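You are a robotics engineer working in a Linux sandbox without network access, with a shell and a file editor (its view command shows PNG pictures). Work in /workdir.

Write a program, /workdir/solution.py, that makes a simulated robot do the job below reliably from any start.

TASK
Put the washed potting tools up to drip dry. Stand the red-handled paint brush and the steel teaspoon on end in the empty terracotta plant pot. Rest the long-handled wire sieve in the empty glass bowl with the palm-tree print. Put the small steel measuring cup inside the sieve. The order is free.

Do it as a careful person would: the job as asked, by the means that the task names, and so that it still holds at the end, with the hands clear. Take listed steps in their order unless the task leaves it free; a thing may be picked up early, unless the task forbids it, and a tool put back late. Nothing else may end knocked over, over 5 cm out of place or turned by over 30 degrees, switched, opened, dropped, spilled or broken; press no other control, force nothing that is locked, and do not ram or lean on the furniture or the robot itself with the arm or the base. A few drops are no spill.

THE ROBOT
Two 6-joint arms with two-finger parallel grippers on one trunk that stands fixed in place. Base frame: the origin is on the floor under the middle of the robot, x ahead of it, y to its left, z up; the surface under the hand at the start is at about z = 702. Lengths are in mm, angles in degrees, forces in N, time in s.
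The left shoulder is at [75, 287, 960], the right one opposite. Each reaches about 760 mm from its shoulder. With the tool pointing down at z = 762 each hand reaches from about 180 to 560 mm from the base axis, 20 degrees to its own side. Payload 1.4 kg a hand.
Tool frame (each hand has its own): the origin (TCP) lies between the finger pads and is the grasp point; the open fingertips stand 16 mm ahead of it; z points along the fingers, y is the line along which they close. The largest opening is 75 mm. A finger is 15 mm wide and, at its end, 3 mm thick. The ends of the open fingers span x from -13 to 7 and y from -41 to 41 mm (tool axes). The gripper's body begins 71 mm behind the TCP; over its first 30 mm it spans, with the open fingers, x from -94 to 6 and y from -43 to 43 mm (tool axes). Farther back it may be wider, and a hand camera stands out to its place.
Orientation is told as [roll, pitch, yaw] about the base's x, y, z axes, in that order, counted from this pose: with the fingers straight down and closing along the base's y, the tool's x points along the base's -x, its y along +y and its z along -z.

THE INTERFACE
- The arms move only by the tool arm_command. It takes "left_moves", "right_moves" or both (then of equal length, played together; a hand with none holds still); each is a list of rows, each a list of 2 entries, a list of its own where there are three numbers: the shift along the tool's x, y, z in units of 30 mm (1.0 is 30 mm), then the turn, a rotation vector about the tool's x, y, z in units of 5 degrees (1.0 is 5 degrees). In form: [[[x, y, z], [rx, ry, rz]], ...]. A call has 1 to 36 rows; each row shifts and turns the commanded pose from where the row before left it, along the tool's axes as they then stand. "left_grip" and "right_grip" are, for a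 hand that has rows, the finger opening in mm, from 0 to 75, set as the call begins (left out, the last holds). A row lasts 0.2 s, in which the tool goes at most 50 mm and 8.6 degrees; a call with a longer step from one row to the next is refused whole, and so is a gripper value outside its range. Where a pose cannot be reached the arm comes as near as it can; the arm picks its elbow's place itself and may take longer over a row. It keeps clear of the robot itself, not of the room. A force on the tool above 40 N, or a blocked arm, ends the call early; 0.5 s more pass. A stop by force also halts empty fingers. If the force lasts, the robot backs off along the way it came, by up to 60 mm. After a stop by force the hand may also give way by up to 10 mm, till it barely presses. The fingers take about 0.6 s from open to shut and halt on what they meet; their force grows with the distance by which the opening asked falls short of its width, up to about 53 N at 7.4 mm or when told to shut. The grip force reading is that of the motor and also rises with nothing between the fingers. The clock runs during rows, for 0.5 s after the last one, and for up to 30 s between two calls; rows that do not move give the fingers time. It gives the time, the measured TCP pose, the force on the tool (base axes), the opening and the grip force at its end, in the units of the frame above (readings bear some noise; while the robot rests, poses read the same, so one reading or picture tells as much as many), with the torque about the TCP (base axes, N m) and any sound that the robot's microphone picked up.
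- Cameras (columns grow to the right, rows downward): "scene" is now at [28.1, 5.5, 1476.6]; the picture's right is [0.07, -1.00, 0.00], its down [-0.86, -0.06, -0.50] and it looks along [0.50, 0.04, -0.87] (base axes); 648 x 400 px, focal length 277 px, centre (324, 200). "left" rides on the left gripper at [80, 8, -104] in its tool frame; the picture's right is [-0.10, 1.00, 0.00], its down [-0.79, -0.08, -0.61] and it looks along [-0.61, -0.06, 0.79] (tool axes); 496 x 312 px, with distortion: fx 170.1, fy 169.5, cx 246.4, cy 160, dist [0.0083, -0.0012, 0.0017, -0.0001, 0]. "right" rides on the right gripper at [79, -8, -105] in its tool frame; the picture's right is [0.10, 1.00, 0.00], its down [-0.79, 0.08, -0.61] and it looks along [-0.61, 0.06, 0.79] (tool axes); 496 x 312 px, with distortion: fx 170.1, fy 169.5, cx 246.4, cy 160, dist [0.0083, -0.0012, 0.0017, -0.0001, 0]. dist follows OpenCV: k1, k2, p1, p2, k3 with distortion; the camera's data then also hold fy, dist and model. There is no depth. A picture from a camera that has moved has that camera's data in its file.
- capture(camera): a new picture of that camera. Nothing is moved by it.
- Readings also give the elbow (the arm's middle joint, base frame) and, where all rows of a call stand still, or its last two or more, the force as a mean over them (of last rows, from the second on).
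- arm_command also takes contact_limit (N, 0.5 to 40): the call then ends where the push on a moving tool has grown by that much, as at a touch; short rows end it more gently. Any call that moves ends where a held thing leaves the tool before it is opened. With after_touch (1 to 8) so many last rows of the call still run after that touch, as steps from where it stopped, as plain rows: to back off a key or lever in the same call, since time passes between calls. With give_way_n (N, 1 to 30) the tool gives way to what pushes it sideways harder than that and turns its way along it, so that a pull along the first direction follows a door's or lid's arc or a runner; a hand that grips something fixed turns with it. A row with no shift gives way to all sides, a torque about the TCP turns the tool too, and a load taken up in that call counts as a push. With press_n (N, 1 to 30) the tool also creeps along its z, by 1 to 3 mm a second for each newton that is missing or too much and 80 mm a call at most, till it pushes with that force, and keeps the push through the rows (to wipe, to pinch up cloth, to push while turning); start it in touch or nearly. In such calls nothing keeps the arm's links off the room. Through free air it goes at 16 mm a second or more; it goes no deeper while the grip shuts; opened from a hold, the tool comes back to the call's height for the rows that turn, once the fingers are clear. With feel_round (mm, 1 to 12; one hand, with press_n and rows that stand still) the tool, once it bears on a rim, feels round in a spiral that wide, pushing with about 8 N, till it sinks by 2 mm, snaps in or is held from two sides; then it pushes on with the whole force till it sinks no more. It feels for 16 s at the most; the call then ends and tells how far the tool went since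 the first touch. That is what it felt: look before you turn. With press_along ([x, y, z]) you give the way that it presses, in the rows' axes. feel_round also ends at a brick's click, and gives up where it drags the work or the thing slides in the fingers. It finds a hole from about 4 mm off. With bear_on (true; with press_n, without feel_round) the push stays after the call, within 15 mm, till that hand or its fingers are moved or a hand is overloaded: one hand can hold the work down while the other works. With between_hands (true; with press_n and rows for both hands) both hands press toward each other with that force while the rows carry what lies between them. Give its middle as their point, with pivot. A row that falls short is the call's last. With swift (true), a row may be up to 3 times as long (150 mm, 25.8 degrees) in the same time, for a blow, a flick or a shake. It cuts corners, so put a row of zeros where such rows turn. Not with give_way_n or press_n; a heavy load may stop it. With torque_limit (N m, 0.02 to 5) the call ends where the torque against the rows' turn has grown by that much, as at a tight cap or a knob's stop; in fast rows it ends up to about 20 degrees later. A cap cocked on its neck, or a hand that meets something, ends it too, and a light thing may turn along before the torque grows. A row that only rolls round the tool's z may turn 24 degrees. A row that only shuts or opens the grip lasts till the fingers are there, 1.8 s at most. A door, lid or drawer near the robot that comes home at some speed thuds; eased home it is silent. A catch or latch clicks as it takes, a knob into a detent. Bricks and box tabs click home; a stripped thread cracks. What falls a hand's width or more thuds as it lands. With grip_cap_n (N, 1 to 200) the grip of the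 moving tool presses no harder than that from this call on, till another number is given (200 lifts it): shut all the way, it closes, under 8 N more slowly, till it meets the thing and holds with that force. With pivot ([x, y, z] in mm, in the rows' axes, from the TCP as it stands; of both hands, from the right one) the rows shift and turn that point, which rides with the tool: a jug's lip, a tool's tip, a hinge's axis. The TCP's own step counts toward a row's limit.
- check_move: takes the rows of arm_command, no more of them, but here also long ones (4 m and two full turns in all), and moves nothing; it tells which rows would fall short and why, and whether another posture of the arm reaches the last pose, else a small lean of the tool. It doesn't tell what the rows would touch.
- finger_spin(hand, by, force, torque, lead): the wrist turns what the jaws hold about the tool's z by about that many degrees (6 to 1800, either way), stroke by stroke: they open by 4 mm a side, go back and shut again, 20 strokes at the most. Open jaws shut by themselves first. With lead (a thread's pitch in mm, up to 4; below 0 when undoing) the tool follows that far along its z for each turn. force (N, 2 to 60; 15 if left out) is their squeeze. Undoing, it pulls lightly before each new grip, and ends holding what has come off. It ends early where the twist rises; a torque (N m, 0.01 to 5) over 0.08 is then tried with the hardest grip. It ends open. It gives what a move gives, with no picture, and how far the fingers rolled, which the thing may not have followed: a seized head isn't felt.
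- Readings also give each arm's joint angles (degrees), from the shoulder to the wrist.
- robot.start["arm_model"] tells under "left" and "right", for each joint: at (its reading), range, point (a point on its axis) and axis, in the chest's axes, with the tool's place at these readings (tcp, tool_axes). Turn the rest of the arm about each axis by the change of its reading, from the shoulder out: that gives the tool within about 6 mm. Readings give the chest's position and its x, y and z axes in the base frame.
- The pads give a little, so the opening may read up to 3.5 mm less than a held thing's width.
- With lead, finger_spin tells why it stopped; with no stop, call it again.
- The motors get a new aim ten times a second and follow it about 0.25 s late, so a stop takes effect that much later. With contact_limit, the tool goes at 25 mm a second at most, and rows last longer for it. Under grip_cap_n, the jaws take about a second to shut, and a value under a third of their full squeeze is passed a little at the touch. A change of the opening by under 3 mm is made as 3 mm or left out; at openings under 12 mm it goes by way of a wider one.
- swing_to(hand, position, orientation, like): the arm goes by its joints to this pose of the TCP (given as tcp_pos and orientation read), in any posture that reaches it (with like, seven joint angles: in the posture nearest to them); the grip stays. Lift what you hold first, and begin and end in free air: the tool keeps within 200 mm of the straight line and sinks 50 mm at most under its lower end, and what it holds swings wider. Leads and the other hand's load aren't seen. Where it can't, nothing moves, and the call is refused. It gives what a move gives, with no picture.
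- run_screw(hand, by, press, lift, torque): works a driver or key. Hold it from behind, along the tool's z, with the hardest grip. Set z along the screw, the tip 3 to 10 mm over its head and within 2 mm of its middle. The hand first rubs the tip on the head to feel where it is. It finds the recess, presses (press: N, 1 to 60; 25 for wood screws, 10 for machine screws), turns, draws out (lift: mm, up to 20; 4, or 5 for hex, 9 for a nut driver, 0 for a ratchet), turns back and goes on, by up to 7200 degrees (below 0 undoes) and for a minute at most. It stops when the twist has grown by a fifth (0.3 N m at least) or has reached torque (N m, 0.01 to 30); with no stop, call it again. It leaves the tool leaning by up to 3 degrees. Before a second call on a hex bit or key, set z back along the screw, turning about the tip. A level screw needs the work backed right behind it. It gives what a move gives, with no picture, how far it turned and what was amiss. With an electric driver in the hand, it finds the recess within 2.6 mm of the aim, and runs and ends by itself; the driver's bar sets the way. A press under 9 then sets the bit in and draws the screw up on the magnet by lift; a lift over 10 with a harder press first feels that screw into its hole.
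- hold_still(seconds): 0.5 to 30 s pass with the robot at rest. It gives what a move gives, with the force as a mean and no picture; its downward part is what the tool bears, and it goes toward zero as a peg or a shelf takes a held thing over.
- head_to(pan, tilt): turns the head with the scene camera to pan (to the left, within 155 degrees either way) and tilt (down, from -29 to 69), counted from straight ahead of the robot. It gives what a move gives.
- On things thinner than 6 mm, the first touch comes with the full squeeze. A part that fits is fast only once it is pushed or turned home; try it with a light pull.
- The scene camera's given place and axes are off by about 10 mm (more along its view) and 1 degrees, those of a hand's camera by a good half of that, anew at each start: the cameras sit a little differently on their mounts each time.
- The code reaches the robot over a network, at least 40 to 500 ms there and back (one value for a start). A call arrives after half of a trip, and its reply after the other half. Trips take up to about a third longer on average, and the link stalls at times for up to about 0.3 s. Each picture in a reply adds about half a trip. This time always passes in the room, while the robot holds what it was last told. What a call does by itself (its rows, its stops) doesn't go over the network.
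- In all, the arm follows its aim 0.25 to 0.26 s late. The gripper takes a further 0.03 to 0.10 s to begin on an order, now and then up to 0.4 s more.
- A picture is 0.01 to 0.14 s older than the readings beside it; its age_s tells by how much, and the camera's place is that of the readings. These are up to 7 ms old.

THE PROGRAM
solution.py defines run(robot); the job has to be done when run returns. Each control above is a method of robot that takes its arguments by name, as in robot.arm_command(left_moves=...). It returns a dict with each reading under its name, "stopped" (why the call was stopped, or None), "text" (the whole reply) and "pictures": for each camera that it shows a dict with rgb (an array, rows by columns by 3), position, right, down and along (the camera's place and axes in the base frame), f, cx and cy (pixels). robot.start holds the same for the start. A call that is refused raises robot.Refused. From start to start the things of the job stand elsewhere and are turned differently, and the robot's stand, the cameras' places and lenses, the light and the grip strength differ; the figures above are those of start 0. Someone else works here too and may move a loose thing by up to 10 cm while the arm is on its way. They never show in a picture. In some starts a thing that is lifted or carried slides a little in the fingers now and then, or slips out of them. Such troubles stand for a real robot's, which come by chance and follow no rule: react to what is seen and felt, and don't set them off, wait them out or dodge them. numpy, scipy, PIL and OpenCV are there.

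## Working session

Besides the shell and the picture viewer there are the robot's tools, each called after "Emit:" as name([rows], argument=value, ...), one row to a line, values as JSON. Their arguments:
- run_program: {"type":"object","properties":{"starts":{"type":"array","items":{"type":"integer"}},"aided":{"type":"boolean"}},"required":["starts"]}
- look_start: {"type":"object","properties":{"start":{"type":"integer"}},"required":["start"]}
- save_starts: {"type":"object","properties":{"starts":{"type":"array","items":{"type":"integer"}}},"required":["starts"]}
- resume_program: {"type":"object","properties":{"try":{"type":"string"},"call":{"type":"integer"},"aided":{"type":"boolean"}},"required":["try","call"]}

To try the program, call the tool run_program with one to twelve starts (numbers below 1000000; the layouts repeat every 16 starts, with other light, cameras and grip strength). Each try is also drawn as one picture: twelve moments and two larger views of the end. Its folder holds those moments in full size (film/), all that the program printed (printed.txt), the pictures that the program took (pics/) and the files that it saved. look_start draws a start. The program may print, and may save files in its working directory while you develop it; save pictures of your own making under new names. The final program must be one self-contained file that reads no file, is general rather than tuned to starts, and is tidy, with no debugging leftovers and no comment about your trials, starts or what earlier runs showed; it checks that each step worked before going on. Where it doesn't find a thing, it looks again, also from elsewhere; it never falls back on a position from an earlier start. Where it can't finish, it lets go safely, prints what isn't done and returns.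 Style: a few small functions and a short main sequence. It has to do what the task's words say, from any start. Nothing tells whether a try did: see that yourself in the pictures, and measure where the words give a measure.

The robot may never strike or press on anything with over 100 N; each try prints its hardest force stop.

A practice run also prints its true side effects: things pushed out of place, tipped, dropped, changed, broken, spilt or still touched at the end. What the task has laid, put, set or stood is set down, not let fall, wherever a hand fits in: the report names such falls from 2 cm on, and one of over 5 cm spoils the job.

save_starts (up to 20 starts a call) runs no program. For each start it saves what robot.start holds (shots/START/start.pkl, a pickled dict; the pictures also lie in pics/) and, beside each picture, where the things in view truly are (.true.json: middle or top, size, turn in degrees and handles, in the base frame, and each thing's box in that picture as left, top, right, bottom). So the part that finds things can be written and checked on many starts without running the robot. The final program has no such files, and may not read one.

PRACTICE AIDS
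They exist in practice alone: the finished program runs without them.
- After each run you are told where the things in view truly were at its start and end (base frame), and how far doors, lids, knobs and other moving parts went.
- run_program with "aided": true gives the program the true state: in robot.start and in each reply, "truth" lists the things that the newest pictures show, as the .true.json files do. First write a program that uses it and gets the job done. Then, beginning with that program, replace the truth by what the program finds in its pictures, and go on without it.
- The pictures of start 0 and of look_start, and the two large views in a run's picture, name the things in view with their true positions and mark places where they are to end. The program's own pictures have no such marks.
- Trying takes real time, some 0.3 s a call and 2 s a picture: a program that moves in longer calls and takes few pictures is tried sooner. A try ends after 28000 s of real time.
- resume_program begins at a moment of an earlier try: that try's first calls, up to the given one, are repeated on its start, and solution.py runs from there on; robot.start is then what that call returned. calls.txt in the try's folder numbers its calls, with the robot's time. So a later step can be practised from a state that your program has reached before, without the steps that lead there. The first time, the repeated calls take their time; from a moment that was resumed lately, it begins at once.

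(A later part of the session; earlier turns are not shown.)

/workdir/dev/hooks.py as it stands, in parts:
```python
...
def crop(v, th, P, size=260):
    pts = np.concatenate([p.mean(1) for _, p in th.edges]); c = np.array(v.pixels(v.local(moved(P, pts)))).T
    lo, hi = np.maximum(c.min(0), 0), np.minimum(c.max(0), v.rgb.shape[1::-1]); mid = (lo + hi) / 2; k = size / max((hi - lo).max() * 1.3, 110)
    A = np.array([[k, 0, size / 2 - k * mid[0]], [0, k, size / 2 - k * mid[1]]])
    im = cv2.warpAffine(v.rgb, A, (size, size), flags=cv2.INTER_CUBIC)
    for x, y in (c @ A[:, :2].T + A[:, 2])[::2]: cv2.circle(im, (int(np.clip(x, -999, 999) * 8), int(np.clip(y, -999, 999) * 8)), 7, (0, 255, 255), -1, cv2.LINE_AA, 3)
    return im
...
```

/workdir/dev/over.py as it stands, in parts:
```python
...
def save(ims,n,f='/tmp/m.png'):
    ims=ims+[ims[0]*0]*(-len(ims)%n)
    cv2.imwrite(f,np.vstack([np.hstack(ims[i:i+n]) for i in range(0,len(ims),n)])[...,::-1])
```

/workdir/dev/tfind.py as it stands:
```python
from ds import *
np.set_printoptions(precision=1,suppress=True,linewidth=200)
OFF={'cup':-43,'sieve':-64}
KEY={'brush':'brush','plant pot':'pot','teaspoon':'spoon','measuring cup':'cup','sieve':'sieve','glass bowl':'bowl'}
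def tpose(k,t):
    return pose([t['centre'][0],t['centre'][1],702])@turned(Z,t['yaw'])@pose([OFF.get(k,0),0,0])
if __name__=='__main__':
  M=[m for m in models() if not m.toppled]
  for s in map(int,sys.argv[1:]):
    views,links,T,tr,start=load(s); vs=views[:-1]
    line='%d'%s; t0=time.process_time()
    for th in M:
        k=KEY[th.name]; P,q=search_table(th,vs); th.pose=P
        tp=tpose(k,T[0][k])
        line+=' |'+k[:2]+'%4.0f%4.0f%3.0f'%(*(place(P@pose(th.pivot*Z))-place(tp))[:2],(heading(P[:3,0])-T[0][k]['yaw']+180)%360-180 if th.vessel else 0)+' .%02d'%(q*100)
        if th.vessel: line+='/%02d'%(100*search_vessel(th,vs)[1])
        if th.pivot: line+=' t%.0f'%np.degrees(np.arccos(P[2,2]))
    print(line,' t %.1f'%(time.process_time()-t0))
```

View /workdir/dev/m027.png

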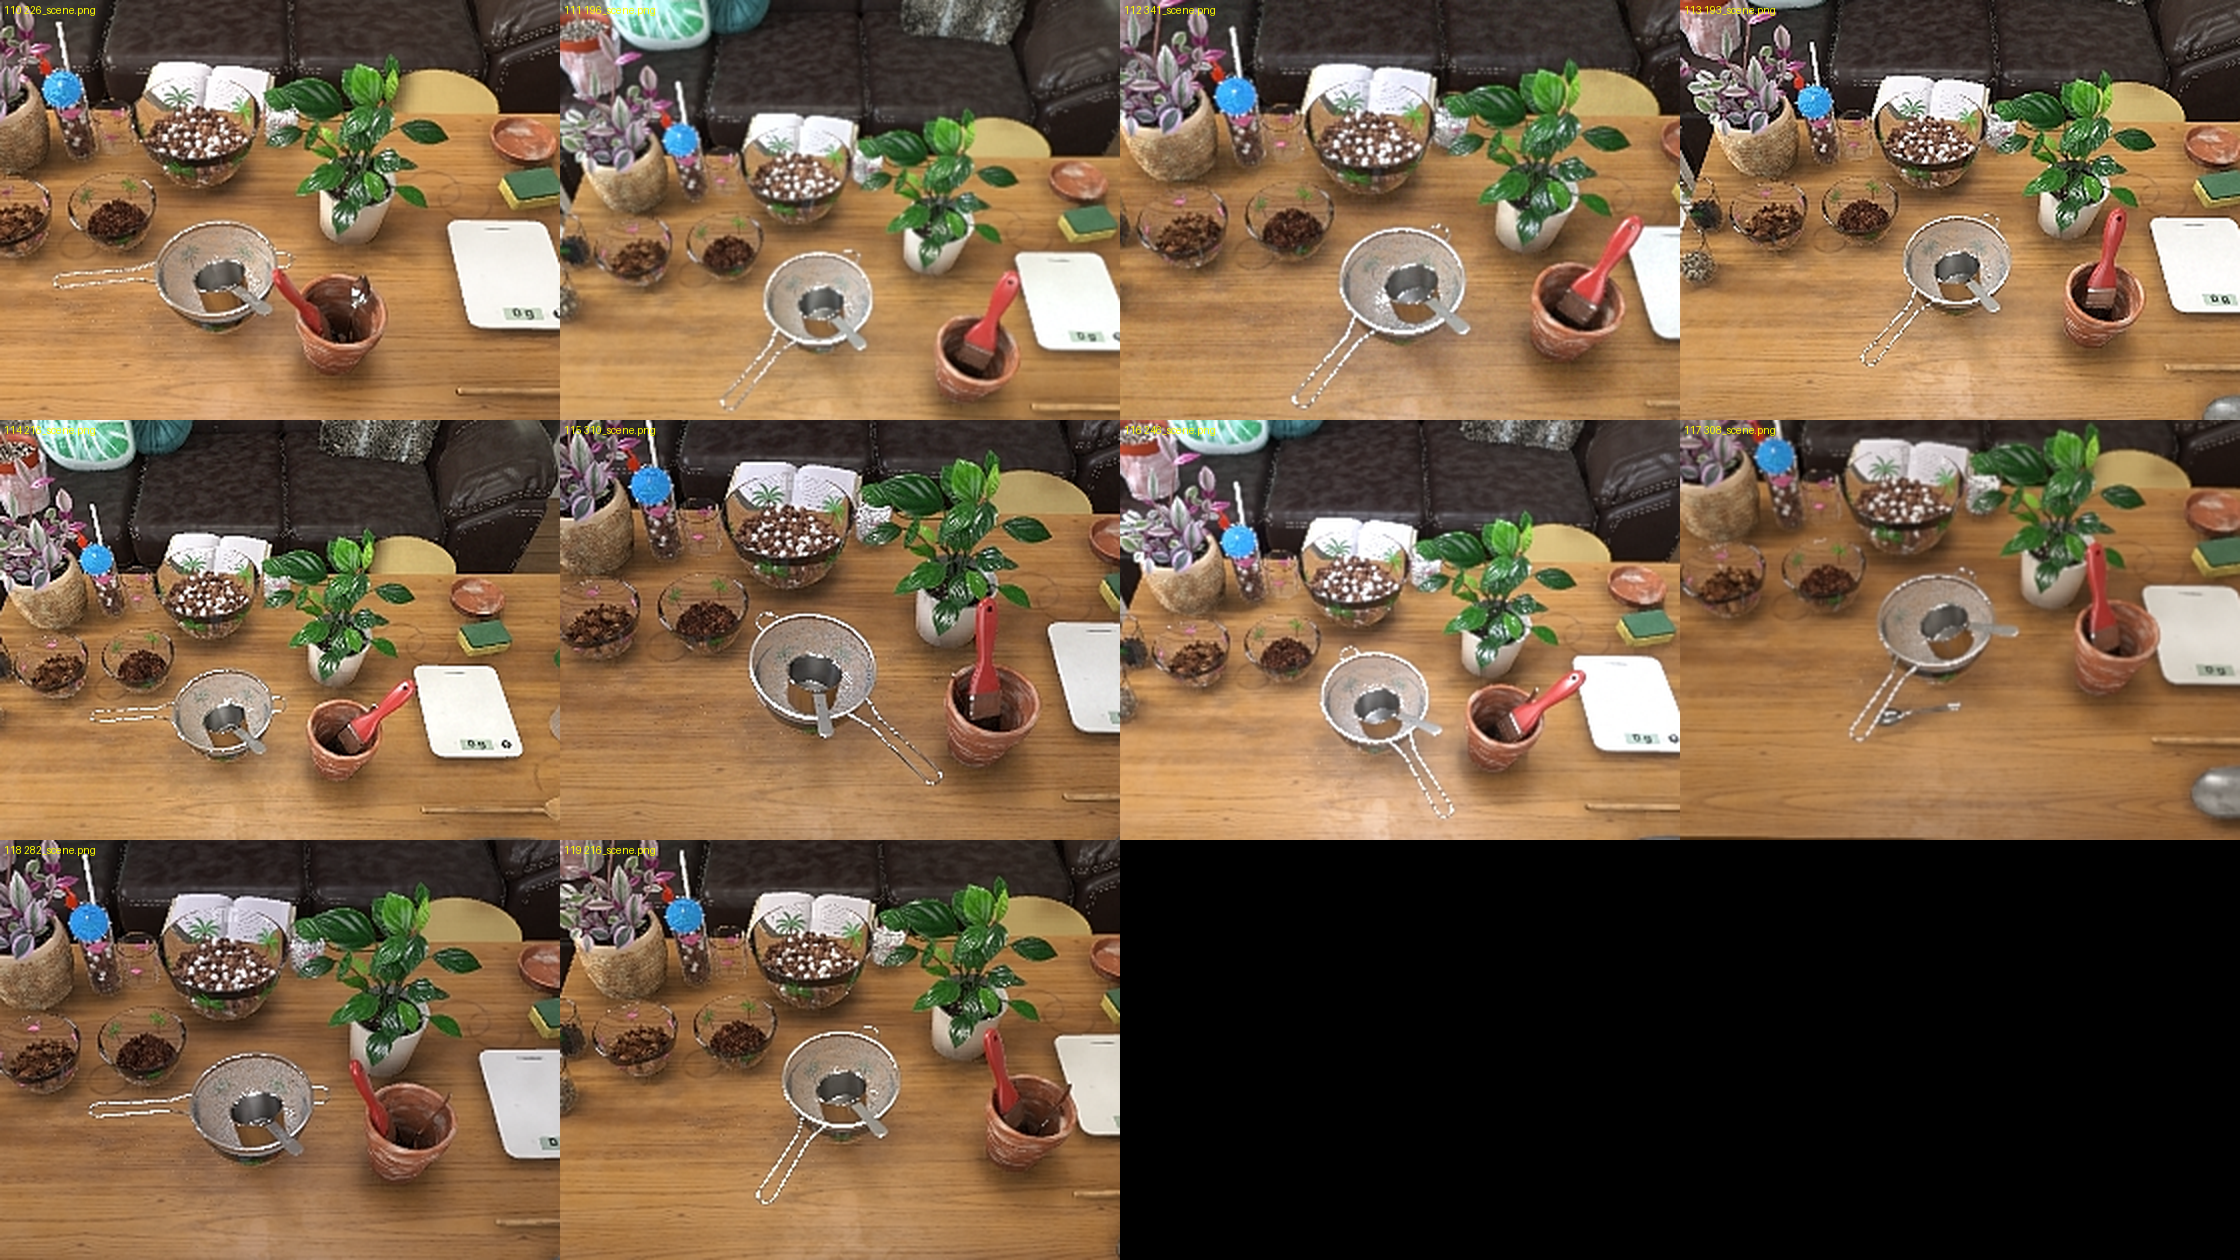

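View /workdir/dev/m117.png

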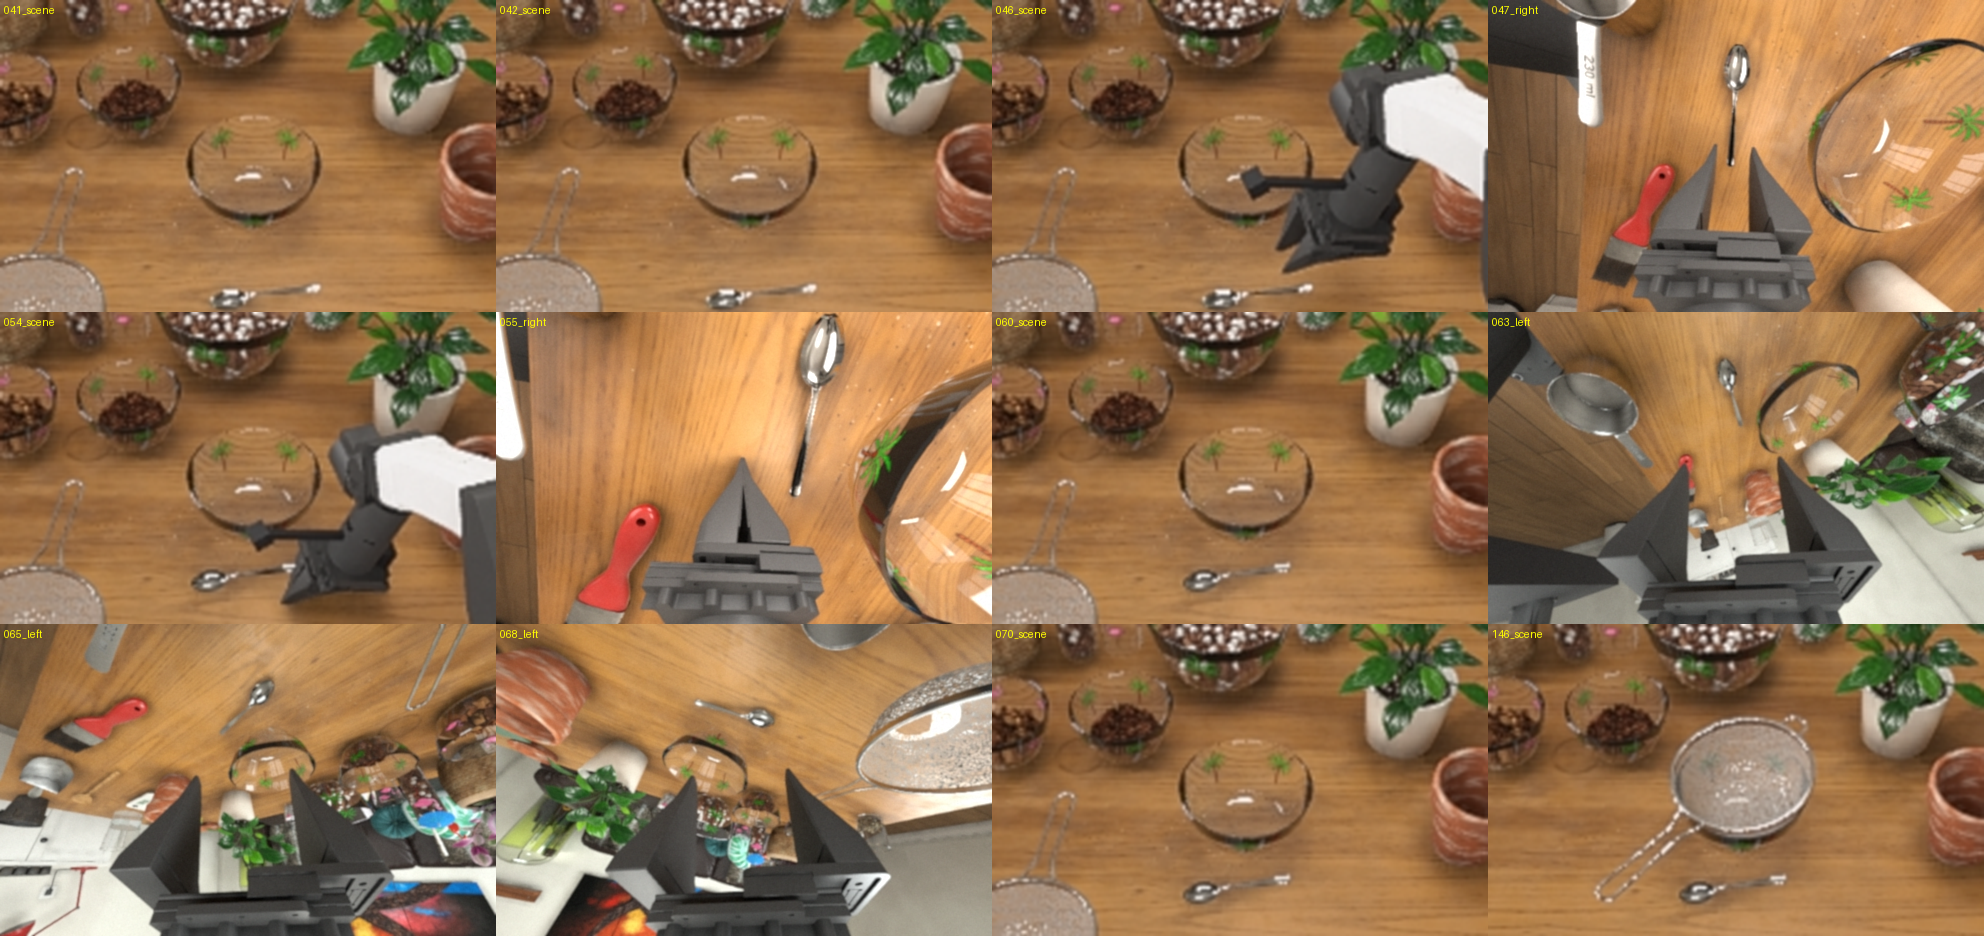

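```bash
cd /workdir && python - <<'E'
from PIL import Image, ImageDraw
import glob,os
d='runs/027_start117/pics/'
names=[os.path.basename(f)[:-4] for f in sorted(glob.glob(d+'*.png')) if 156<=int(os.path.basename(f)[:3])<=215]
print(names)
names=names[4:24]
W=Image.new('RGB',(496*4,312*5))
for i,n in enumerate(names):
    im=Image.open(d+n+'.png').convert('RGB')
    if 'scene' in n: im=im.crop((220,60,460,211)).resize((496,312),Image.LANCZOS)
    ImageDraw.Draw(im).text((4,4),n,fill=(255,255,0))
    W.paste(im,((i%4)*496,(i//4)*312))
W.save('dev/m117b.png')
E
ls dev; cat dev/cover.py | head -80
```

```text
['156_scene', '157_right', '159_scene', '160_right', '162_scene', '163_right', '165_scene', '166_right', '168_scene', '169_right', '175_scene', '177_scene', '178_right', '180_scene', '181_right', '187_scene', '191_scene', '193_right', '195_right', '197_right', '200_scene', '202_left', '204_left', '206_left', '209_scene', '211_left', '213_left', '215_left']
ba.py
cache_16.pkl
cache_17.pkl
cache_18.pkl
cache_19.pkl
cache_20.pkl
cache_21.pkl
cache_22.pkl
cache_23.pkl
cache_24.pkl
cache_25.pkl
cache_26.pkl
cache_27.pkl
cal2.py
collect.py
cover.py
cover2.py
cover3.py
cover4.py
droptest.py
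ds.py
explore1.py
explore2.py
falses.py
final_v1.py
fitmodel.py
geo.py
hooks.py
kin.py
lg.sh
load2.py
m027.png
m117.png
m117b.png
mont.py
mont2.py
old_a.py
old_b.py
over.py
resumetest.py
selfcol.py
selfcol2.py
showfit.py
showv.py
sparetest.py
spoonend.py
spoonpot.py
spoonpot2.py
spoontab.py
summ.sh
t1.py
t2.py
t3.py
t4.py
t5.py
t6.py
tfind.py
tplan.py
tracks.py
ttop.py
ttop2.py
ttop3.py
tune.py
tves.py
tves2.py
tves3.py
tves4.py
vcue.py
view_obj.py
"""How often is there a plan for a utensil that has been displaced?  cover.py index count [layouts]"""
from tplan import *
import ds
src=os.environ.get('SRC')
def plan(th,M,arms):
    p=Planner(th,M,Relief([])); way=direct=p.move(arms,p.goals())
    if direct[0]>7: way=min(direct,p.move(arms,p.layovers([a.link for a in arms])),key=lambda w:w[0])
    return way,way is direct
def cases(k,count,layouts):
    for s in layouts:
        st,T=layout(s); arms=[A(st,h) for h in SIDE]; M=models()
        for th in M: th.pose=tpose(KEY[th.name],T[NAMES[KEY[th.name]]])@pose((0,0,-702))@th.rests[0]
        for th in M[2:k]:
            p=Planner(th,M,Relief([])); poses,cost=p.goals(); th.pose=p.cheapest(arms[1].link,(poses,cost),(th.grip.tools,th.grip.cost))[1]; th.done=True
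        th=M[k]; home=th.pose; edge=place(M[1].pose)[0]-345; rnd=np.random.default_rng(s); n=0
        others=cKDTree(np.concatenate([o.points() for o in M if o is not th]))
        while n<count:
            r,a=100*np.sqrt(rnd.random()),rnd.random()*6.283; mid=th.points().mean(0) if n<0 else moved(home,th.skin).mean(0)*[1,1,0]
            th.pose=pose(mid+[r*np.cos(a),r*np.sin(a),0])@turned(Z,rnd.normal()*45)@pose(-mid)@home
            if th.points().mean(0)[0]<edge+25 or others.query(th.points())[0].min()<4: continue
            n+=1; yield s,th,M,arms
if __name__=='__main__':
    k,count=int(sys.argv[1]),int(sys.argv[2]); layouts=list(map(int,sys.argv[3:])) or range(16)
    res=[]
    for s,th,M,arms in cases(k,count,layouts):
        way,direct=plan(th,M,arms); res.append((way[0],direct))
        if way[0]>=30: print(s,'no way',place(th.pose)[:2].round(),'yaw %.0f'%heading(th.pose[:3,0]),flush=True)
        elif os.environ.get('V'): print(s,'direct' if direct else 'via   ',desc(th,way),place(way[2]).round(),flush=True)
    c=np.array(res); print(th.name,'none %.2f'%np.mean(c[:,0]>=30),'via %.2f'%np.mean((c[:,1]==0)&(c[:,0]<30)),'dear %.2f'%np.mean((c[:,0]>12)&(c[:,0]<30)),len(c))
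```

View /workdir/dev/m117b.png

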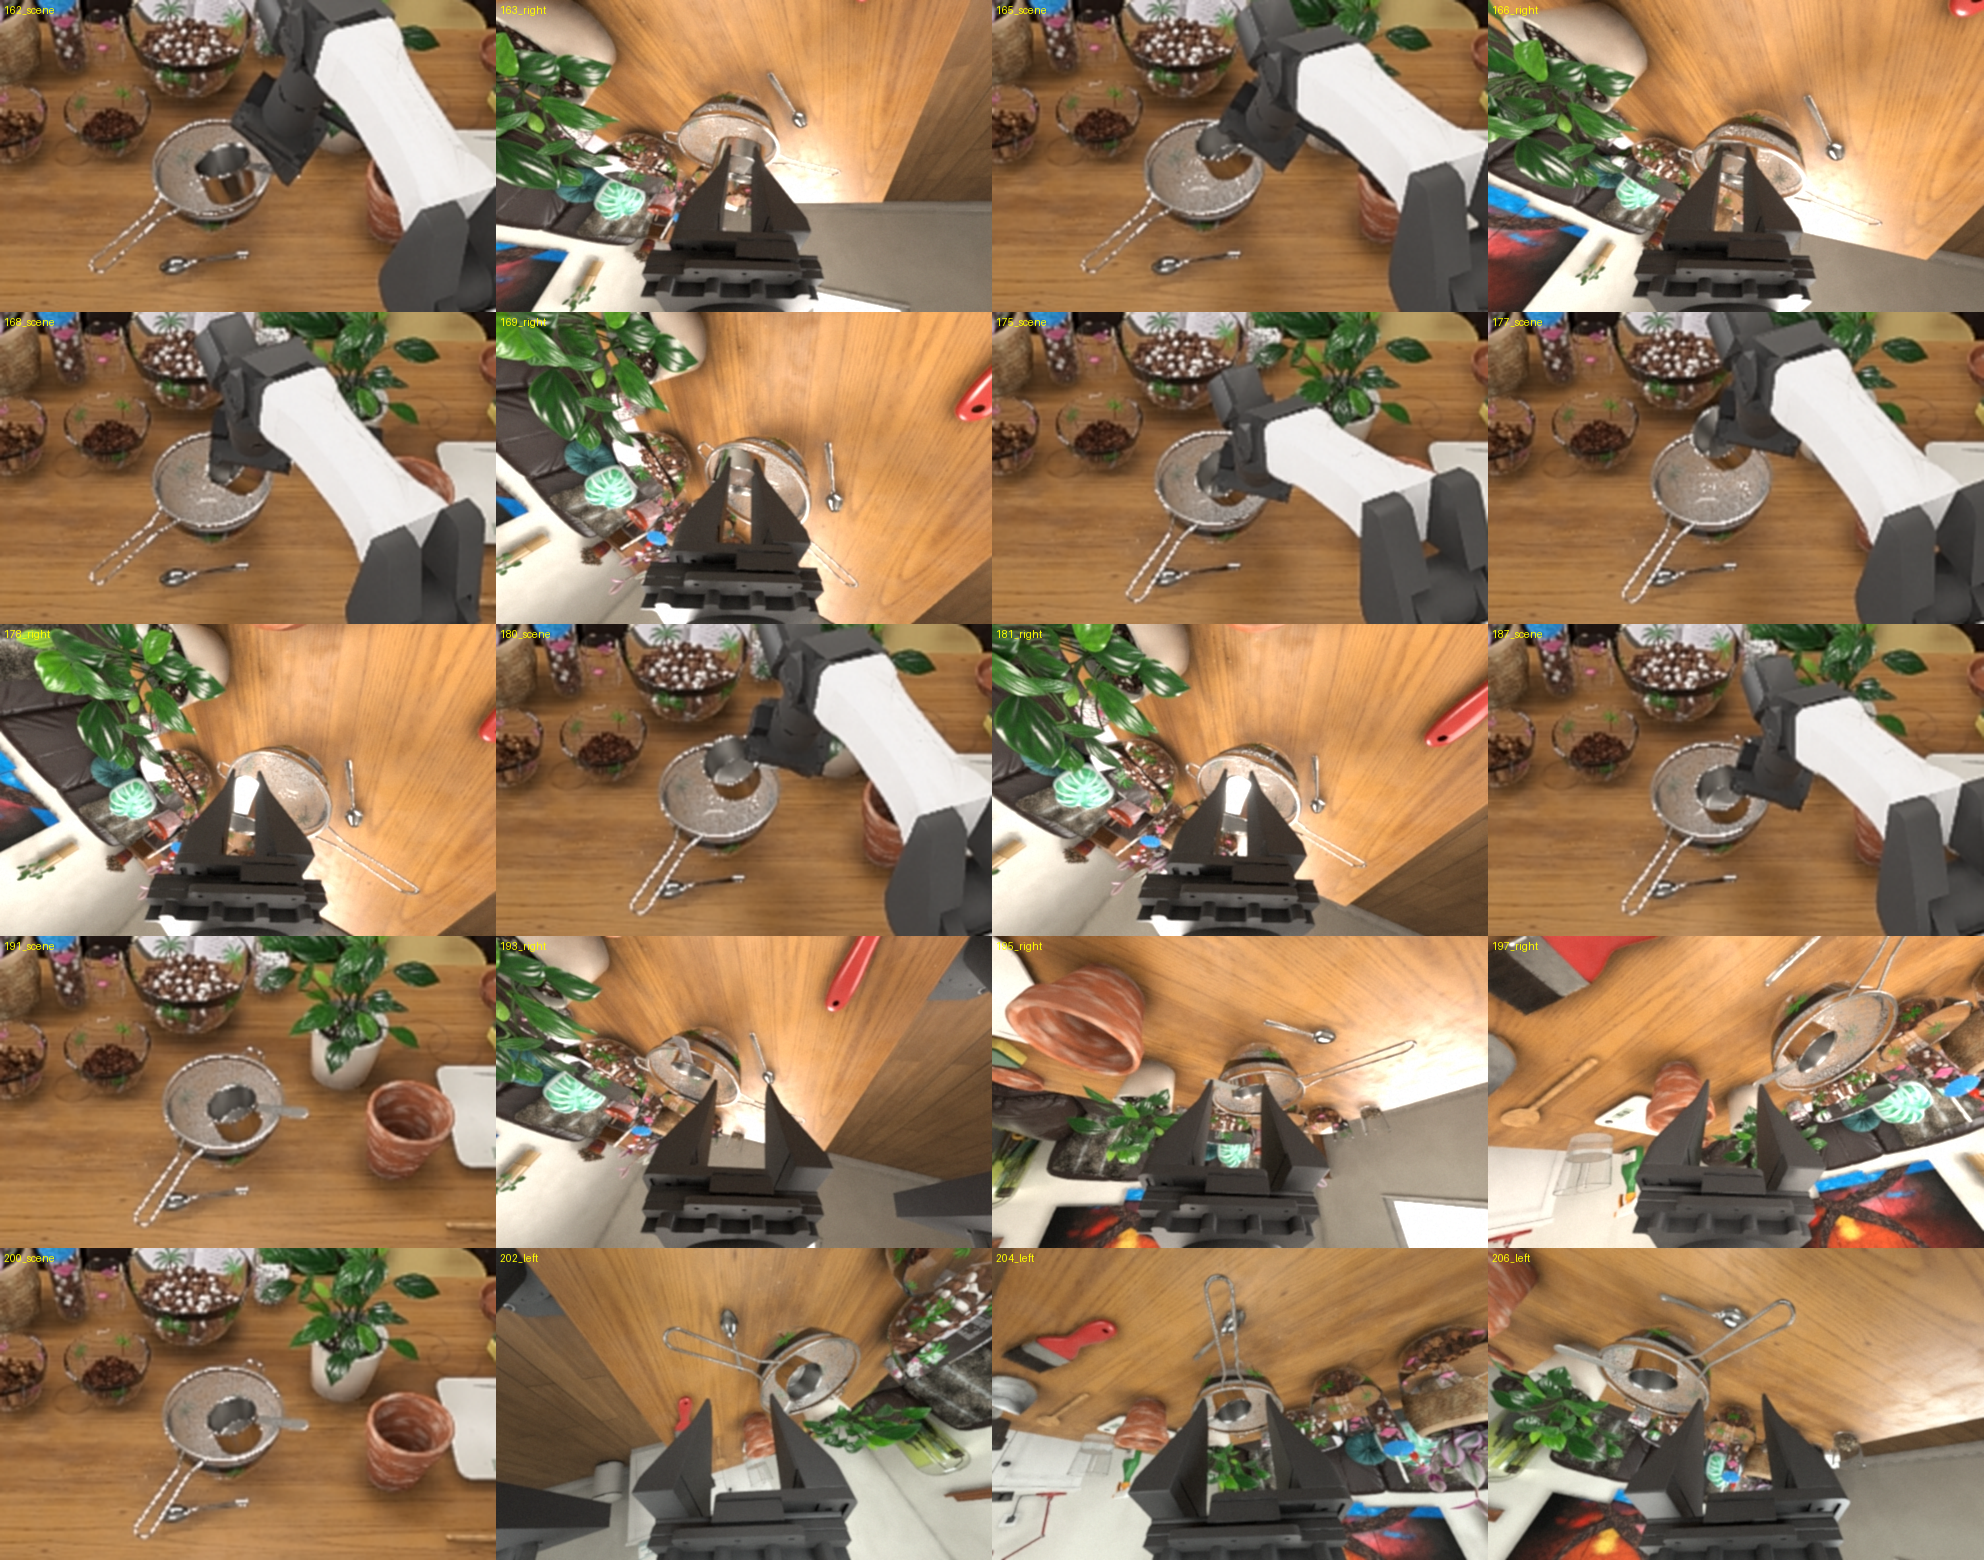

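```bash
cd /workdir && cp solution.py dev/final_v2.py && rm -rf src_v6 && cp -r src src_v6 && ls src && cat build.sh && cat dev/hooks.py && cat dev/tplan.py | head -60 && cat dev/cover4.py
```

```text
a_base.py
b_cam.py
c_things.py
d_arm.py
e_plan.py
f_main.py
#!/bin/bash
cd /workdir
if [ "$1" = dev ]; then cat src/[a-f]_*.py dev/hooks.py > solution.py; else cat src/[a-f]_*.py > solution.py; fi
python -m py_compile solution.py && wc -l solution.py


# ================= development hooks
import pickle, time
LOG = open('log.txt', 'w')
STATE = dict(n=0, truth={}, t0=time.process_time(), sim=0, pics=[])
TRUE = {'brush': 'paint brush', 'plant pot': 'clay plant pot', 'teaspoon': 'teaspoon', 'measuring cup': 'measuring cup', 'sieve': 'sieve', 'glass bowl': 'medium palm-print bowl'}
np.set_printoptions(precision=1, suppress=True, linewidth=220)
def log(*a):
    print('%3d %5.1f' % (STATE['n'], STATE['sim']), *a, file=LOG, flush=True)
class Spy:
    def __init__(self, r):
        self.r, self.start, self.Refused = r, r.start, r.Refused
    def __getattr__(self, k):
        def call(**kw):
            rep = getattr(self.r, k)(**kw); STATE['n'] += 1; STATE['sim'] = rep.get('time_s', STATE['sim'])
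            for t in rep.get('truth') or []:
                old = STATE['truth'].get(t['name']); STATE['truth'][t['name']] = t; th = STATE.get('thing')
                if old and 'tumbler' not in t['name'] and length(np.subtract(old['centre'], t['centre'])) > 6 and not (th and TRUE[th.name] == t['name']):
                    log('!! moved', t['name'], old['centre'], '->', t['centre'], 'tcps', np.round(rep.get('left_tcp_pos', 0)), np.round(rep.get('right_tcp_pos', 0)))
            STATE['last'] = rep
            if rep.get('stopped') or 'sound' in rep.get('text', '') or 'out of reach' in rep.get('text', ''): log('!!', k, str(rep.get('stopped'))[:90], [l[:100] for l in rep['text'].split('\n') if 'sound' in l or 'reach' in l])
            return rep
        return call
def wrap(owner, name, after):
    f = owner[name] if isinstance(owner, dict) else getattr(owner, name)
    def g(*a, **k):
        r = f(*a, **k); after(r, *a, **k); return r
    if isinstance(owner, dict): owner[name] = g
    else: setattr(owner, name, g)
def _view(r, v, picture, *a): v.rgb = np.asarray(picture['rgb']); v.n = STATE['n']
wrap(View, '__init__', _view)
def brief(T): return '%s r%s' % (place(T), turn_of(T))
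def versus(th, P):
    t = STATE['truth'].get(TRUE[th.name]); lo, hi = th.skin.min(0), th.skin.max(0)
    mid = moved(P, ((lo + hi) / 2)[None])[0]; tilt = np.degrees(np.arccos(np.clip(P[2, 2], -1, 1)))
    s = 'mid %s yaw %.0f tilt %.0f' % (mid, heading(P[:3, 0]), tilt)
    return s + (' TRUE d%s yaw %s tilt %s foot %s' % (mid - t['centre'] - STATE.get('gauge', 0), t['yaw'], t['tilt'], t['foot_top_z']) if t else '')
def crop(v, th, P, size=260):
    pts = np.concatenate([p.mean(1) for _, p in th.edges]); c = np.array(v.pixels(v.local(moved(P, pts)))).T
    lo, hi = np.maximum(c.min(0), 0), np.minimum(c.max(0), v.rgb.shape[1::-1]); mid = (lo + hi) / 2; k = size / max((hi - lo).max() * 1.3, 110)
    A = np.array([[k, 0, size / 2 - k * mid[0]], [0, k, size / 2 - k * mid[1]]])
    im = cv2.warpAffine(v.rgb, A, (size, size), flags=cv2.INTER_CUBIC)
    for x, y in (c @ A[:, :2].T + A[:, 2])[::2]: cv2.circle(im, (int(np.clip(x, -999, 999) * 8), int(np.clip(y, -999, 999) * 8)), 7, (0, 255, 255), -1, cv2.LINE_AA, 3)
    return im
DEPTH = [0]
def nest(name, after):
    f = globals()[name]
    def g(*a, **k):
        DEPTH[0] += 1; r = f(*a, **k); DEPTH[0] -= 1
        if not DEPTH[0]: after(r, *a, **k)
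        return r
    globals()[name] = g
def fitted(label):
    def after(r, th, views, *a):
        if label == 'level' and STATE.get('near') is not None and length(place(r[0]) - place(STATE['near'])) < 5: return
        if label == 'nudge': STATE['near'] = r[0]
        if r[0] is None: return log(label, th.name, 'None q%.2f' % r[1])
        each = ' '.join('%.2f/%.2f' % (s[0] / max(n[0], .01), n[0]) for s, n in (agreement(th, r[0][None], [v]) for v in views[:4]))
        log(label, th.name, 'q%.2f' % r[1], '(%s)' % each, versus(th, r[0]))
        if label == 'hand': log('    hold change', brief(inverse(a[0]) @ r[0] @ inverse(a[1])))
        if len(views) < 6 and label in ('hand', 'nudge', 'vessel'):
            for v in (views[:2] if len(views) < 3 else views[1:3]):
                im = crop(v, th, r[0]); cv2.putText(im, '%d %s %.2f' % (v.n, label, r[1]), (3, 14), 0, .5, (255, 255, 0), 1, cv2.LINE_AA); STATE['pics'].append(im)
        FITS.append((label, th.name, r, [keep(v) for v in views], a, dict(STATE['truth'])))
    return after
FITS, VIEWS = [], {}
def keep(v):
    d = {k: x for k, x in vars(v).items() if k != 'cues'}; d['open'] = np.isfinite(v.cues['red'])
    VIEWS.setdefault(v.n, d['rgb']); d['rgb'] = VIEWS[v.n]; d['open'] = np.packbits(d['open']); return d
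for n, l in (('search_table', 'table'), ('nudge', 'nudge'), ('in_hand', 'hand'), ('search_vessel', 'vessel'), ('search_level', 'level')): nest(n, fitted(l))
def _missing(r, th, views):
    s, n = agreement(th, th.pose[None], views)
    if r: log('!! missing', th.name, '%.2f/%.2f' % (s[0] / n[0], n[0]))
wrap(globals(), 'missing', _missing)
def _cal(r, views, links): log('cal', r[1], *[l.errors[:9] for l in links.values()])
wrap(globals(), 'calibrate', _cal)
def _move(r, self, arms, poses):
    STATE['thing'] = self.thing; g = r[2]; log('plan', self.thing.name, r[3].hand, 'cost %.1f' % r[0], 'grasp x%.0f tilt %.0f cant %.0f cam %+.0f' % (g[0, 3], np.degrees(np.arcsin(g[0, 2])), np.degrees(np.arcsin(g[1, 2])), g[0, 0]), 'q', r[3].link.solve(self.thing.pose @ g)[0].round(), '->', r[3].link.solve(r[1] @ g)[0].round(), place(r[1]))
wrap(Planner, 'move', _move)
def _aim(r, b, arm, th, hold, goal, final): log('aim', final, brief(inverse(goal) @ r), 'at', place(r), 'spare %.1f' % arm.link.solve(r @ inverse(hold))[1])
wrap(Bench, 'aim', _aim)
def _track(r, b, th, views): log('!! shift' if r > 25 else 'shift', th.name, '%.0f' % r)
wrap(Bench, 'track', _track)
def held(arm):
    th = STATE.get('thing'); t = th and STATE['truth'].get(TRUE[th.name])
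    if not t or arm.width > th.grip.widths[1] + 5: return ''
    return 'w%.1f in tool %s' % (arm.width, moved(inverse(arm.tool()), (np.array(t['centre']) + STATE.get('gauge', 0))[None])[0])
def _follow(r, arm, postures, pace=1, **k):
    F = np.array(STATE['last'][arm.hand + '_wrist_force'])
    if held(arm) or abs(F).max() > 8: log('      .', 'lag %.1f' % abs(arm.sent - arm.q).max(), 'z %.0f' % place(arm.tool())[2], 'F', F.round(), held(arm))
def _ready(r, b):
    d = [moved(t.pose, ((t.skin.min(0) + t.skin.max(0)) / 2)[None])[0] - STATE['truth'][TRUE[t.name]]['centre'] for t in b.things if t.name in ('teaspoon', 'brush', 'measuring cup') and TRUE[t.name] in STATE['truth']]
    if d: STATE['gauge'] = np.median(d, 0) * [1, 1, 0]; log('gauge', STATE['gauge'])
wrap(Bench, 'get_ready', _ready)
wrap(Arm, 'follow', _follow)
def _lower(r, arm, goal): log('lowered', place(arm.tool()) - place(goal), turn_of(inverse(goal) @ arm.tool()))
wrap(Arm, 'lower_to', _lower)
def _grip(r, arm, o): log('grip', o, '->', arm.width, STATE['last'][arm.hand + '_grasp_force'], 'F', np.array(STATE['last'][arm.hand + '_wrist_force']), held(arm))
wrap(Arm, 'grip', _grip)
_run = run
def run(robot):
    try:
        _run(Spy(robot))
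    finally:
        for k, n in TRUE.items():
            t = STATE['truth'].get(n)
            if t: log('end', k, t['centre'], 'tilt', t['tilt'], t['foot_top_z'])
        log('cpu %.0f' % (time.process_time() - STATE['t0'])); p = STATE['pics']
        if p:
            p = p + [p[0] * 0] * (-len(p) % 6)
            cv2.imwrite('fits.jpg', np.vstack([np.hstack(p[i:i + 6]) for i in range(0, len(p), 6)])[..., ::-1])
        pickle.dump((FITS, {k: v for k, v in robot.start.items() if k != 'pictures'}), open('fits.pkl', 'wb'))
from tfind import *
import json,os
KEY={'brush':'brush','plant pot':'pot','teaspoon':'spoon','measuring cup':'cup','sieve':'sieve','glass bowl':'bowl'}
def layout(s):
    st=pickle.load(open('/workdir/shots/%d/start.pkl'%s,'rb'))
    f=[x for x in glob.glob('/workdir/shots/%d/**/*scene*.true.json'%s,recursive=True)][0]
    J=json.load(open(f)); J=J if isinstance(J,list) else J.get('things',J)
    return st,{t['name']:t for t in J}
class A:
    def __init__(s,st,h): s.hand=h; s.link=Linkage(st,h)
def desc(th,r):
    cost,goal,g,arm=r; z=g[:3,2]; tz=(goal@g)[:3,2]
    return '%s %s%4.1f x%4.0f t%3.0f c%3.0f h%4.0f p%3.0f'%(KEY[th.name][:2],arm.hand[0],cost,g[0,3],np.degrees(np.arcsin(z[0])),np.degrees(np.arcsin(z[1])),heading(goal[:3,0]*(1 if abs(goal[2,0])<.7 else np.sign(goal[2,0]))),np.degrees(np.arccos(min(1,-tz[2]))))
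if __name__=='__main__':
  M=[m for m in models() if not m.toppled]
  for s in map(int,sys.argv[1:]):
    st,T=layout(s); arms=[A(st,h) for h in SIDE]
    for th in M: th.done=False; k=KEY[th.name]; th.pose=tpose(k,T[NAMES[k]])@pose((0,0,-702))@th.rests[0]
    line='%2d'%s; t0=time.time()
    for th in [M[int(i)] for i in os.environ.get("ORD","2345")]:
        p=Planner(th,M,Relief([])); r=p.move(arms,p.goals())
        if r[0]>7:
            r2=p.move(arms,p.layovers([a.link for a in arms]))
            if r2[0]<r[0]:
                line+=' |(%.0f) via '%r[0]+desc(th,r2)+str(place(r2[1])[:2].round()); th.pose=r2[1]; r=p.move(arms,p.goals())
        line+=' |'+desc(th,r); th.pose=r[1]; th.done=True
    print(line,'%.1fs'%(time.time()-t0))
"""The whole plan, with one vessel displaced."""
from tplan import *
def plan(th,M,arms):
    th.grip=th.grips[0]; p=Planner(th,M,Relief([])); way=direct=p.move(arms,p.goals())
    if direct[0]>7:
        spots=p.layovers([a.link for a in arms])
        for g in th.grips:
            th.grip=g; way=min(direct,Planner(th,M,Relief([])).move(arms,spots),key=lambda w:w[0])
            if way[0]<30: break
    return way,way is direct
k=int(sys.argv[1]); t0=time.time()
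for rep in range(int(sys.argv[2])):
  for s in range(16):
    st,T=layout(s); arms=[A(st,h) for h in SIDE]; M=models(); rnd=np.random.default_rng(s+16*rep)
    for th in M: th.pose=tpose(KEY[th.name],T[NAMES[KEY[th.name]]])@pose((0,0,-702))@th.rests[0]
    v=M[k]; home=v.pose; others=cKDTree(np.concatenate([o.points() for o in M if o is not v]))
    while True:
        r,a=50+50*rnd.random(),rnd.random()*6.283; v.pose=pose([r*np.cos(a),r*np.sin(a),0])@home
        if others.query(v.points())[0].min()>5: break
    line='%2d %s'%(s,place(v.pose)[:2].round())
    for _ in range(10):
        for th in M[2:]:
            if th.done or (th.vessel.vessel and not th.vessel.done): continue
            way,direct=plan(th,M,arms)
            if way[0]<30:
                th.pose,th.done=way[1],direct; line+=' %s%s%s%.0f'%(KEY[th.name][:2],'' if direct else '>','*'*th.grips.index(th.grip),way[0]); break
        else: break
    print(line,'  NOT DONE '+' '.join(t.name for t in M[2:] if not t.done) if not all(t.done for t in M[2:]) else '',flush=True)
```

```bash
cd /workdir && ./build.sh dev && cat dev/cover2.py dev/cover3.py | head -70; head -12 dev/tfind.py; nproc
```

```text
1290 solution.py
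"""Which spare grips would give a pick where the main one gives none?"""
from cover import *
def gen(frames,opening,cants=(-8,0,8)):
    spot,yaw,tilt,cant=combinations(range(len(frames)),(0,180),range(-50,51,10),cants)
    tools=frames[spot.astype(int)]@turned(Z,yaw)@turned(Y,tilt)@turned(X,cant)@DOWN@pose((3,0,-4))
    sunk=moved(tools,block((-10,4),(-opening/2,opening/2),(16,)))[...,2].min(1).clip(None,0)
    return tools@pose(np.outer(-sunk/tools[:,2,2],Z)),(tilt/30)**2+(cant/8)**2
def along(*xz): return pose([(x,0,z) for x,z in xz])
def rim(r,z,angles): return turned(Z,angles)@pose((r,0,z))@turned(Z,90)
W=(-24,-16,-8,0,8,16,24)
SPARE={2:{'end':(along((-55,3)),30),'bowl':(along((48,9)),48),'cant':(along((-25,6),(10,9)),29,W),'narrow':(along((-25,6),(10,9)),19)},
 3:{'end':(along((200,76)),49),'rim':(rim(84,76,np.arange(60,301,30)),30),'cant':(along((135,76),(165,76)),49,W)},
 4:{'root':(along((70,51),(90,51)),43),'rim':(rim(39,43,np.arange(45,316,30)),26),'cant':(along((108,51)),43,W)},
 5:{'end':(along((-98,9)),53),'ferrule':(along((35,9)),70),'cant':(along((-35,9),(-75,9)),53,W),'narrow':(along((-35,9),(-75,9)),40)}}
k,count=int(sys.argv[1]),int(sys.argv[2]); tot=0; none=0; fixed={n:0 for n in SPARE[k]}; anyfix=0
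def pick(th,M,arms):
    p=Planner(th,M,Relief([])); return min(p.costs(a.link,(th.pose[None],[0]),p.grasps).min() for a in arms)
for s,th,M,arms in cases(k,count,range(16)):
    tot+=1
    if pick(th,M,arms)<30: continue
    none+=1; keep=th.grasps,th.opening; line='%2d %s yaw %4.0f'%(s,place(th.pose)[:2].round(),heading(th.pose[:3,0])); ok=False
    for n,g in SPARE[k].items():
        th.grasps,th.opening=gen(*g),g[1]; c=pick(th,M,arms); fixed[n]+=c<30; ok|=c<30; line+='  %s %.1f'%(n,c)
    th.grasps,th.opening=keep; anyfix+=ok; print(line,flush=True)
print(th.name,tot,'no pick',none,'fixed',fixed,'any',anyfix)
from cover import *
def gen(spots,widths,cants,gap=20):
    g=Grip(spots,widths); g.opening=widths[1]+gap
    spot,yaw,tilt,cant=combinations(range(len(spots[0])),(0,180),range(-50,51,10),cants)
    tools=spots[0][spot.astype(int)]@turned(Z,yaw)@turned(Y,tilt)@turned(X,cant)@DOWN@pose((3,0,-4))
    sunk=moved(tools,block((-10,4),(-g.opening/2,g.opening/2),(16,)))[...,2].min(1).clip(None,0)
    g.tools,g.cost=tools@pose(np.outer(-sunk/tools[:,2,2],Z)),(tilt/30)**2+np.abs(cant/8); return g
H=on_handle((-55,3,0),(-25,6,0),(10,9,0)); B=on_handle((-95,9,0),(-75,9,0),(-35,9,0))
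EXTRA={2:{'c16':gen(H,(2,12),(-16,16)),'c24':gen(H,(2,12),(-24,24)),'c32':gen(H,(2,12),(-32,32)),'c40':gen(H,(2,12),(-40,40)),'b16':gen(on_handle((48,9,0)),(20,32),(-16,16))},
 5:{'c16':gen(B,(17,33),(-16,16)),'c24':gen(B,(17,33),(-24,24)),'f16':gen(on_handle((35,9,0)),(42,53),(-16,16)),'bristle':gen(on_handle((80,9,0)),(42,55),(-8,0,8))}}
k,count=int(sys.argv[1]),int(sys.argv[2]); tot=none=0; fixed={n:0 for n in EXTRA[k]}
def pick(th,M,arms,g):
    th.grip=g; p=Planner(th,M,Relief([])); return min(p.costs(a.link,(th.pose[None],[0]),p.grasps).min() for a in arms)
for s,th,M,arms in cases(k,count,range(16)):
    tot+=1
    if k==2: M=[M[0],M[1],th]   # the others have been put away by then
    if any(pick(th,M,arms,g)<30 for g in th.grips): continue
    none+=1; line='%2d %s yaw %4.0f bowl %.0f pot %.0f'%(s,place(th.pose)[:2].round(),heading(th.pose[:3,0]),length((place(th.pose)-place(M[1].pose))[:2]),length((place(th.pose)-place(M[0].pose))[:2]))
    for n,g in EXTRA[k].items(): c=pick(th,M,arms,g); fixed[n]+=int(c<30); line+='  %s %.1f'%(n,c)
    print(line,flush=True)
print(th.name,tot,'no pick',none,'fixed',fixed)
from ds import *
np.set_printoptions(precision=1,suppress=True,linewidth=200)
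OFF={'cup':-43,'sieve':-64}
KEY={'brush':'brush','plant pot':'pot','teaspoon':'spoon','measuring cup':'cup','sieve':'sieve','glass bowl':'bowl'}
def tpose(k,t):
    return pose([t['centre'][0],t['centre'][1],702])@turned(Z,t['yaw'])@pose([OFF.get(k,0),0,0])
if __name__=='__main__':
  M=[m for m in models() if not m.toppled]
  for s in map(int,sys.argv[1:]):
    views,links,T,tr,start=load(s); vs=views[:-1]
    line='%d'%s; t0=time.process_time()
    for th in M:
2
```

Emit:
run_program(starts=[117,115], aided=true)

```text
start 117: the program ran to its end; ended at 558 s after 248 calls; force stops 0; side effects: none; picture: runs/028_start117/film.png
truly, at the start (base frame, mm): paint brush middle [433.0, -215.0, 710.0], turned -103.0 degrees; clay plant pot middle [646.0, -289.0, 759.0], turned -172.0 degrees; teaspoon middle [519.0, -17.0, 709.0], turned 103.0 degrees; sieve middle [504.0, 245.0, 748.0], turned -5.0 degrees; medium palm-print bowl middle [670.0, 0.0, 742.0], turned -90.0 degrees; measuring cup middle [389.0, 17.0, 728.0], turned -86.0 degrees; flour scoop middle [420.0, -500.0, 723.0], turned -90.0 degrees; wooden spoon middle [520.0, -500.0, 710.0], turned -90.0 degrees; small nursery pot middle [430.0, -730.0, 744.0], turned -90.0 degrees
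truly, at the end (base frame, mm): paint brush middle [678.0, -272.0, 809.0], turned -156.0 degrees; clay plant pot middle [646.0, -289.0, 759.0], turned -172.0 degrees; teaspoon middle [676.0, -285.0, 775.0], turned -175.0 degrees; sieve middle [615.0, 27.0, 774.0], turned 155.0 degrees; medium palm-print bowl middle [670.0, 0.0, 742.0], turned -90.0 degrees; measuring cup middle [620.0, -20.0, 772.0], turned -147.0 degrees; flour scoop middle [420.0, -500.0, 723.0], turned -90.0 degrees; wooden spoon middle [520.0, -500.0, 710.0], turned -90.0 degrees; small nursery pot middle [430.0, -730.0, 744.0], turned -90.0 degrees
truly, parts that move: left table drawer slides from 0 (shut) to 300 (open) mm: 0 at the start, 0 to 0 on the way, 0 at the end; right table drawer slides from 0 (shut) to 300 (open) mm: 0 at the start, 0 to 0 on the way, 0 at the end; kitchen scale tare button slides from 0 (shut) to 2 (open) mm: -0 at the start, -0 to -0 on the way, -0 at the end
A step failed: the fingers did not take the teaspoon properly

start 115: the program ran to its end; ended at 832 s after 374 calls; force stops 0; side effects: none; picture: runs/028_start115/film.png
truly, at the start (base frame, mm): paint brush middle [368.0, -189.0, 710.0], turned -121.0 degrees; clay plant pot middle [559.0, -240.0, 759.0], turned -162.0 degrees; teaspoon middle [470.0, 20.0, 709.0], turned -90.0 degrees; sieve middle [468.0, 224.0, 748.0], turned -1.0 degrees; medium palm-print bowl middle [620.0, 0.0, 742.0], turned -90.0 degrees; measuring cup middle [341.0, 34.0, 728.0], turned -85.0 degrees
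truly, at the end (base frame, mm): paint brush middle [595.0, -250.0, 807.0], turned 167.0 degrees; clay plant pot middle [559.0, -240.0, 759.0], turned -162.0 degrees; teaspoon middle [588.0, -217.0, 777.0], turned -129.0 degrees; sieve middle [575.0, -43.0, 774.0], turned -137.0 degrees; medium palm-print bowl middle [620.0, 0.0, 742.0], turned -90.0 degrees; measuring cup middle [573.0, -14.0, 773.0], turned -160.0 degrees; flour scoop middle [370.0, -500.0, 723.0], turned -90.0 degrees; wooden spoon middle [470.0, -500.0, 710.0], turned -90.0 degrees; small nursery pot middle [380.0, -730.0, 744.0], turned -90.0 degrees
truly, parts that move: left table drawer slides from 0 (shut) to 300 (open) mm: 0 at the start, 0 to 0 on the way, 0 at the end; right table drawer slides from 0 (shut) to 300 (open) mm: 0 at the start, 0 to 0 on the way, 0 at the end; kitchen scale tare button slides from 0 (shut) to 2 (open) mm: -0 at the start, -0 to -0 on the way, -0 at the end
A step failed: stopped in row 1 (left hand): the held thing left the tool; the commanded pose is now the measured one
A step failed: stopped in row 8 (left hand): the held thing left the tool; the commanded pose is now the measured one
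A step failed: stopped in row 7 (right hand): the held thing left the tool; the commanded pose is now the measured one
A step failed: stopped in row 6 (right hand): the held thing left the tool; the commanded pose is now the measured one
```

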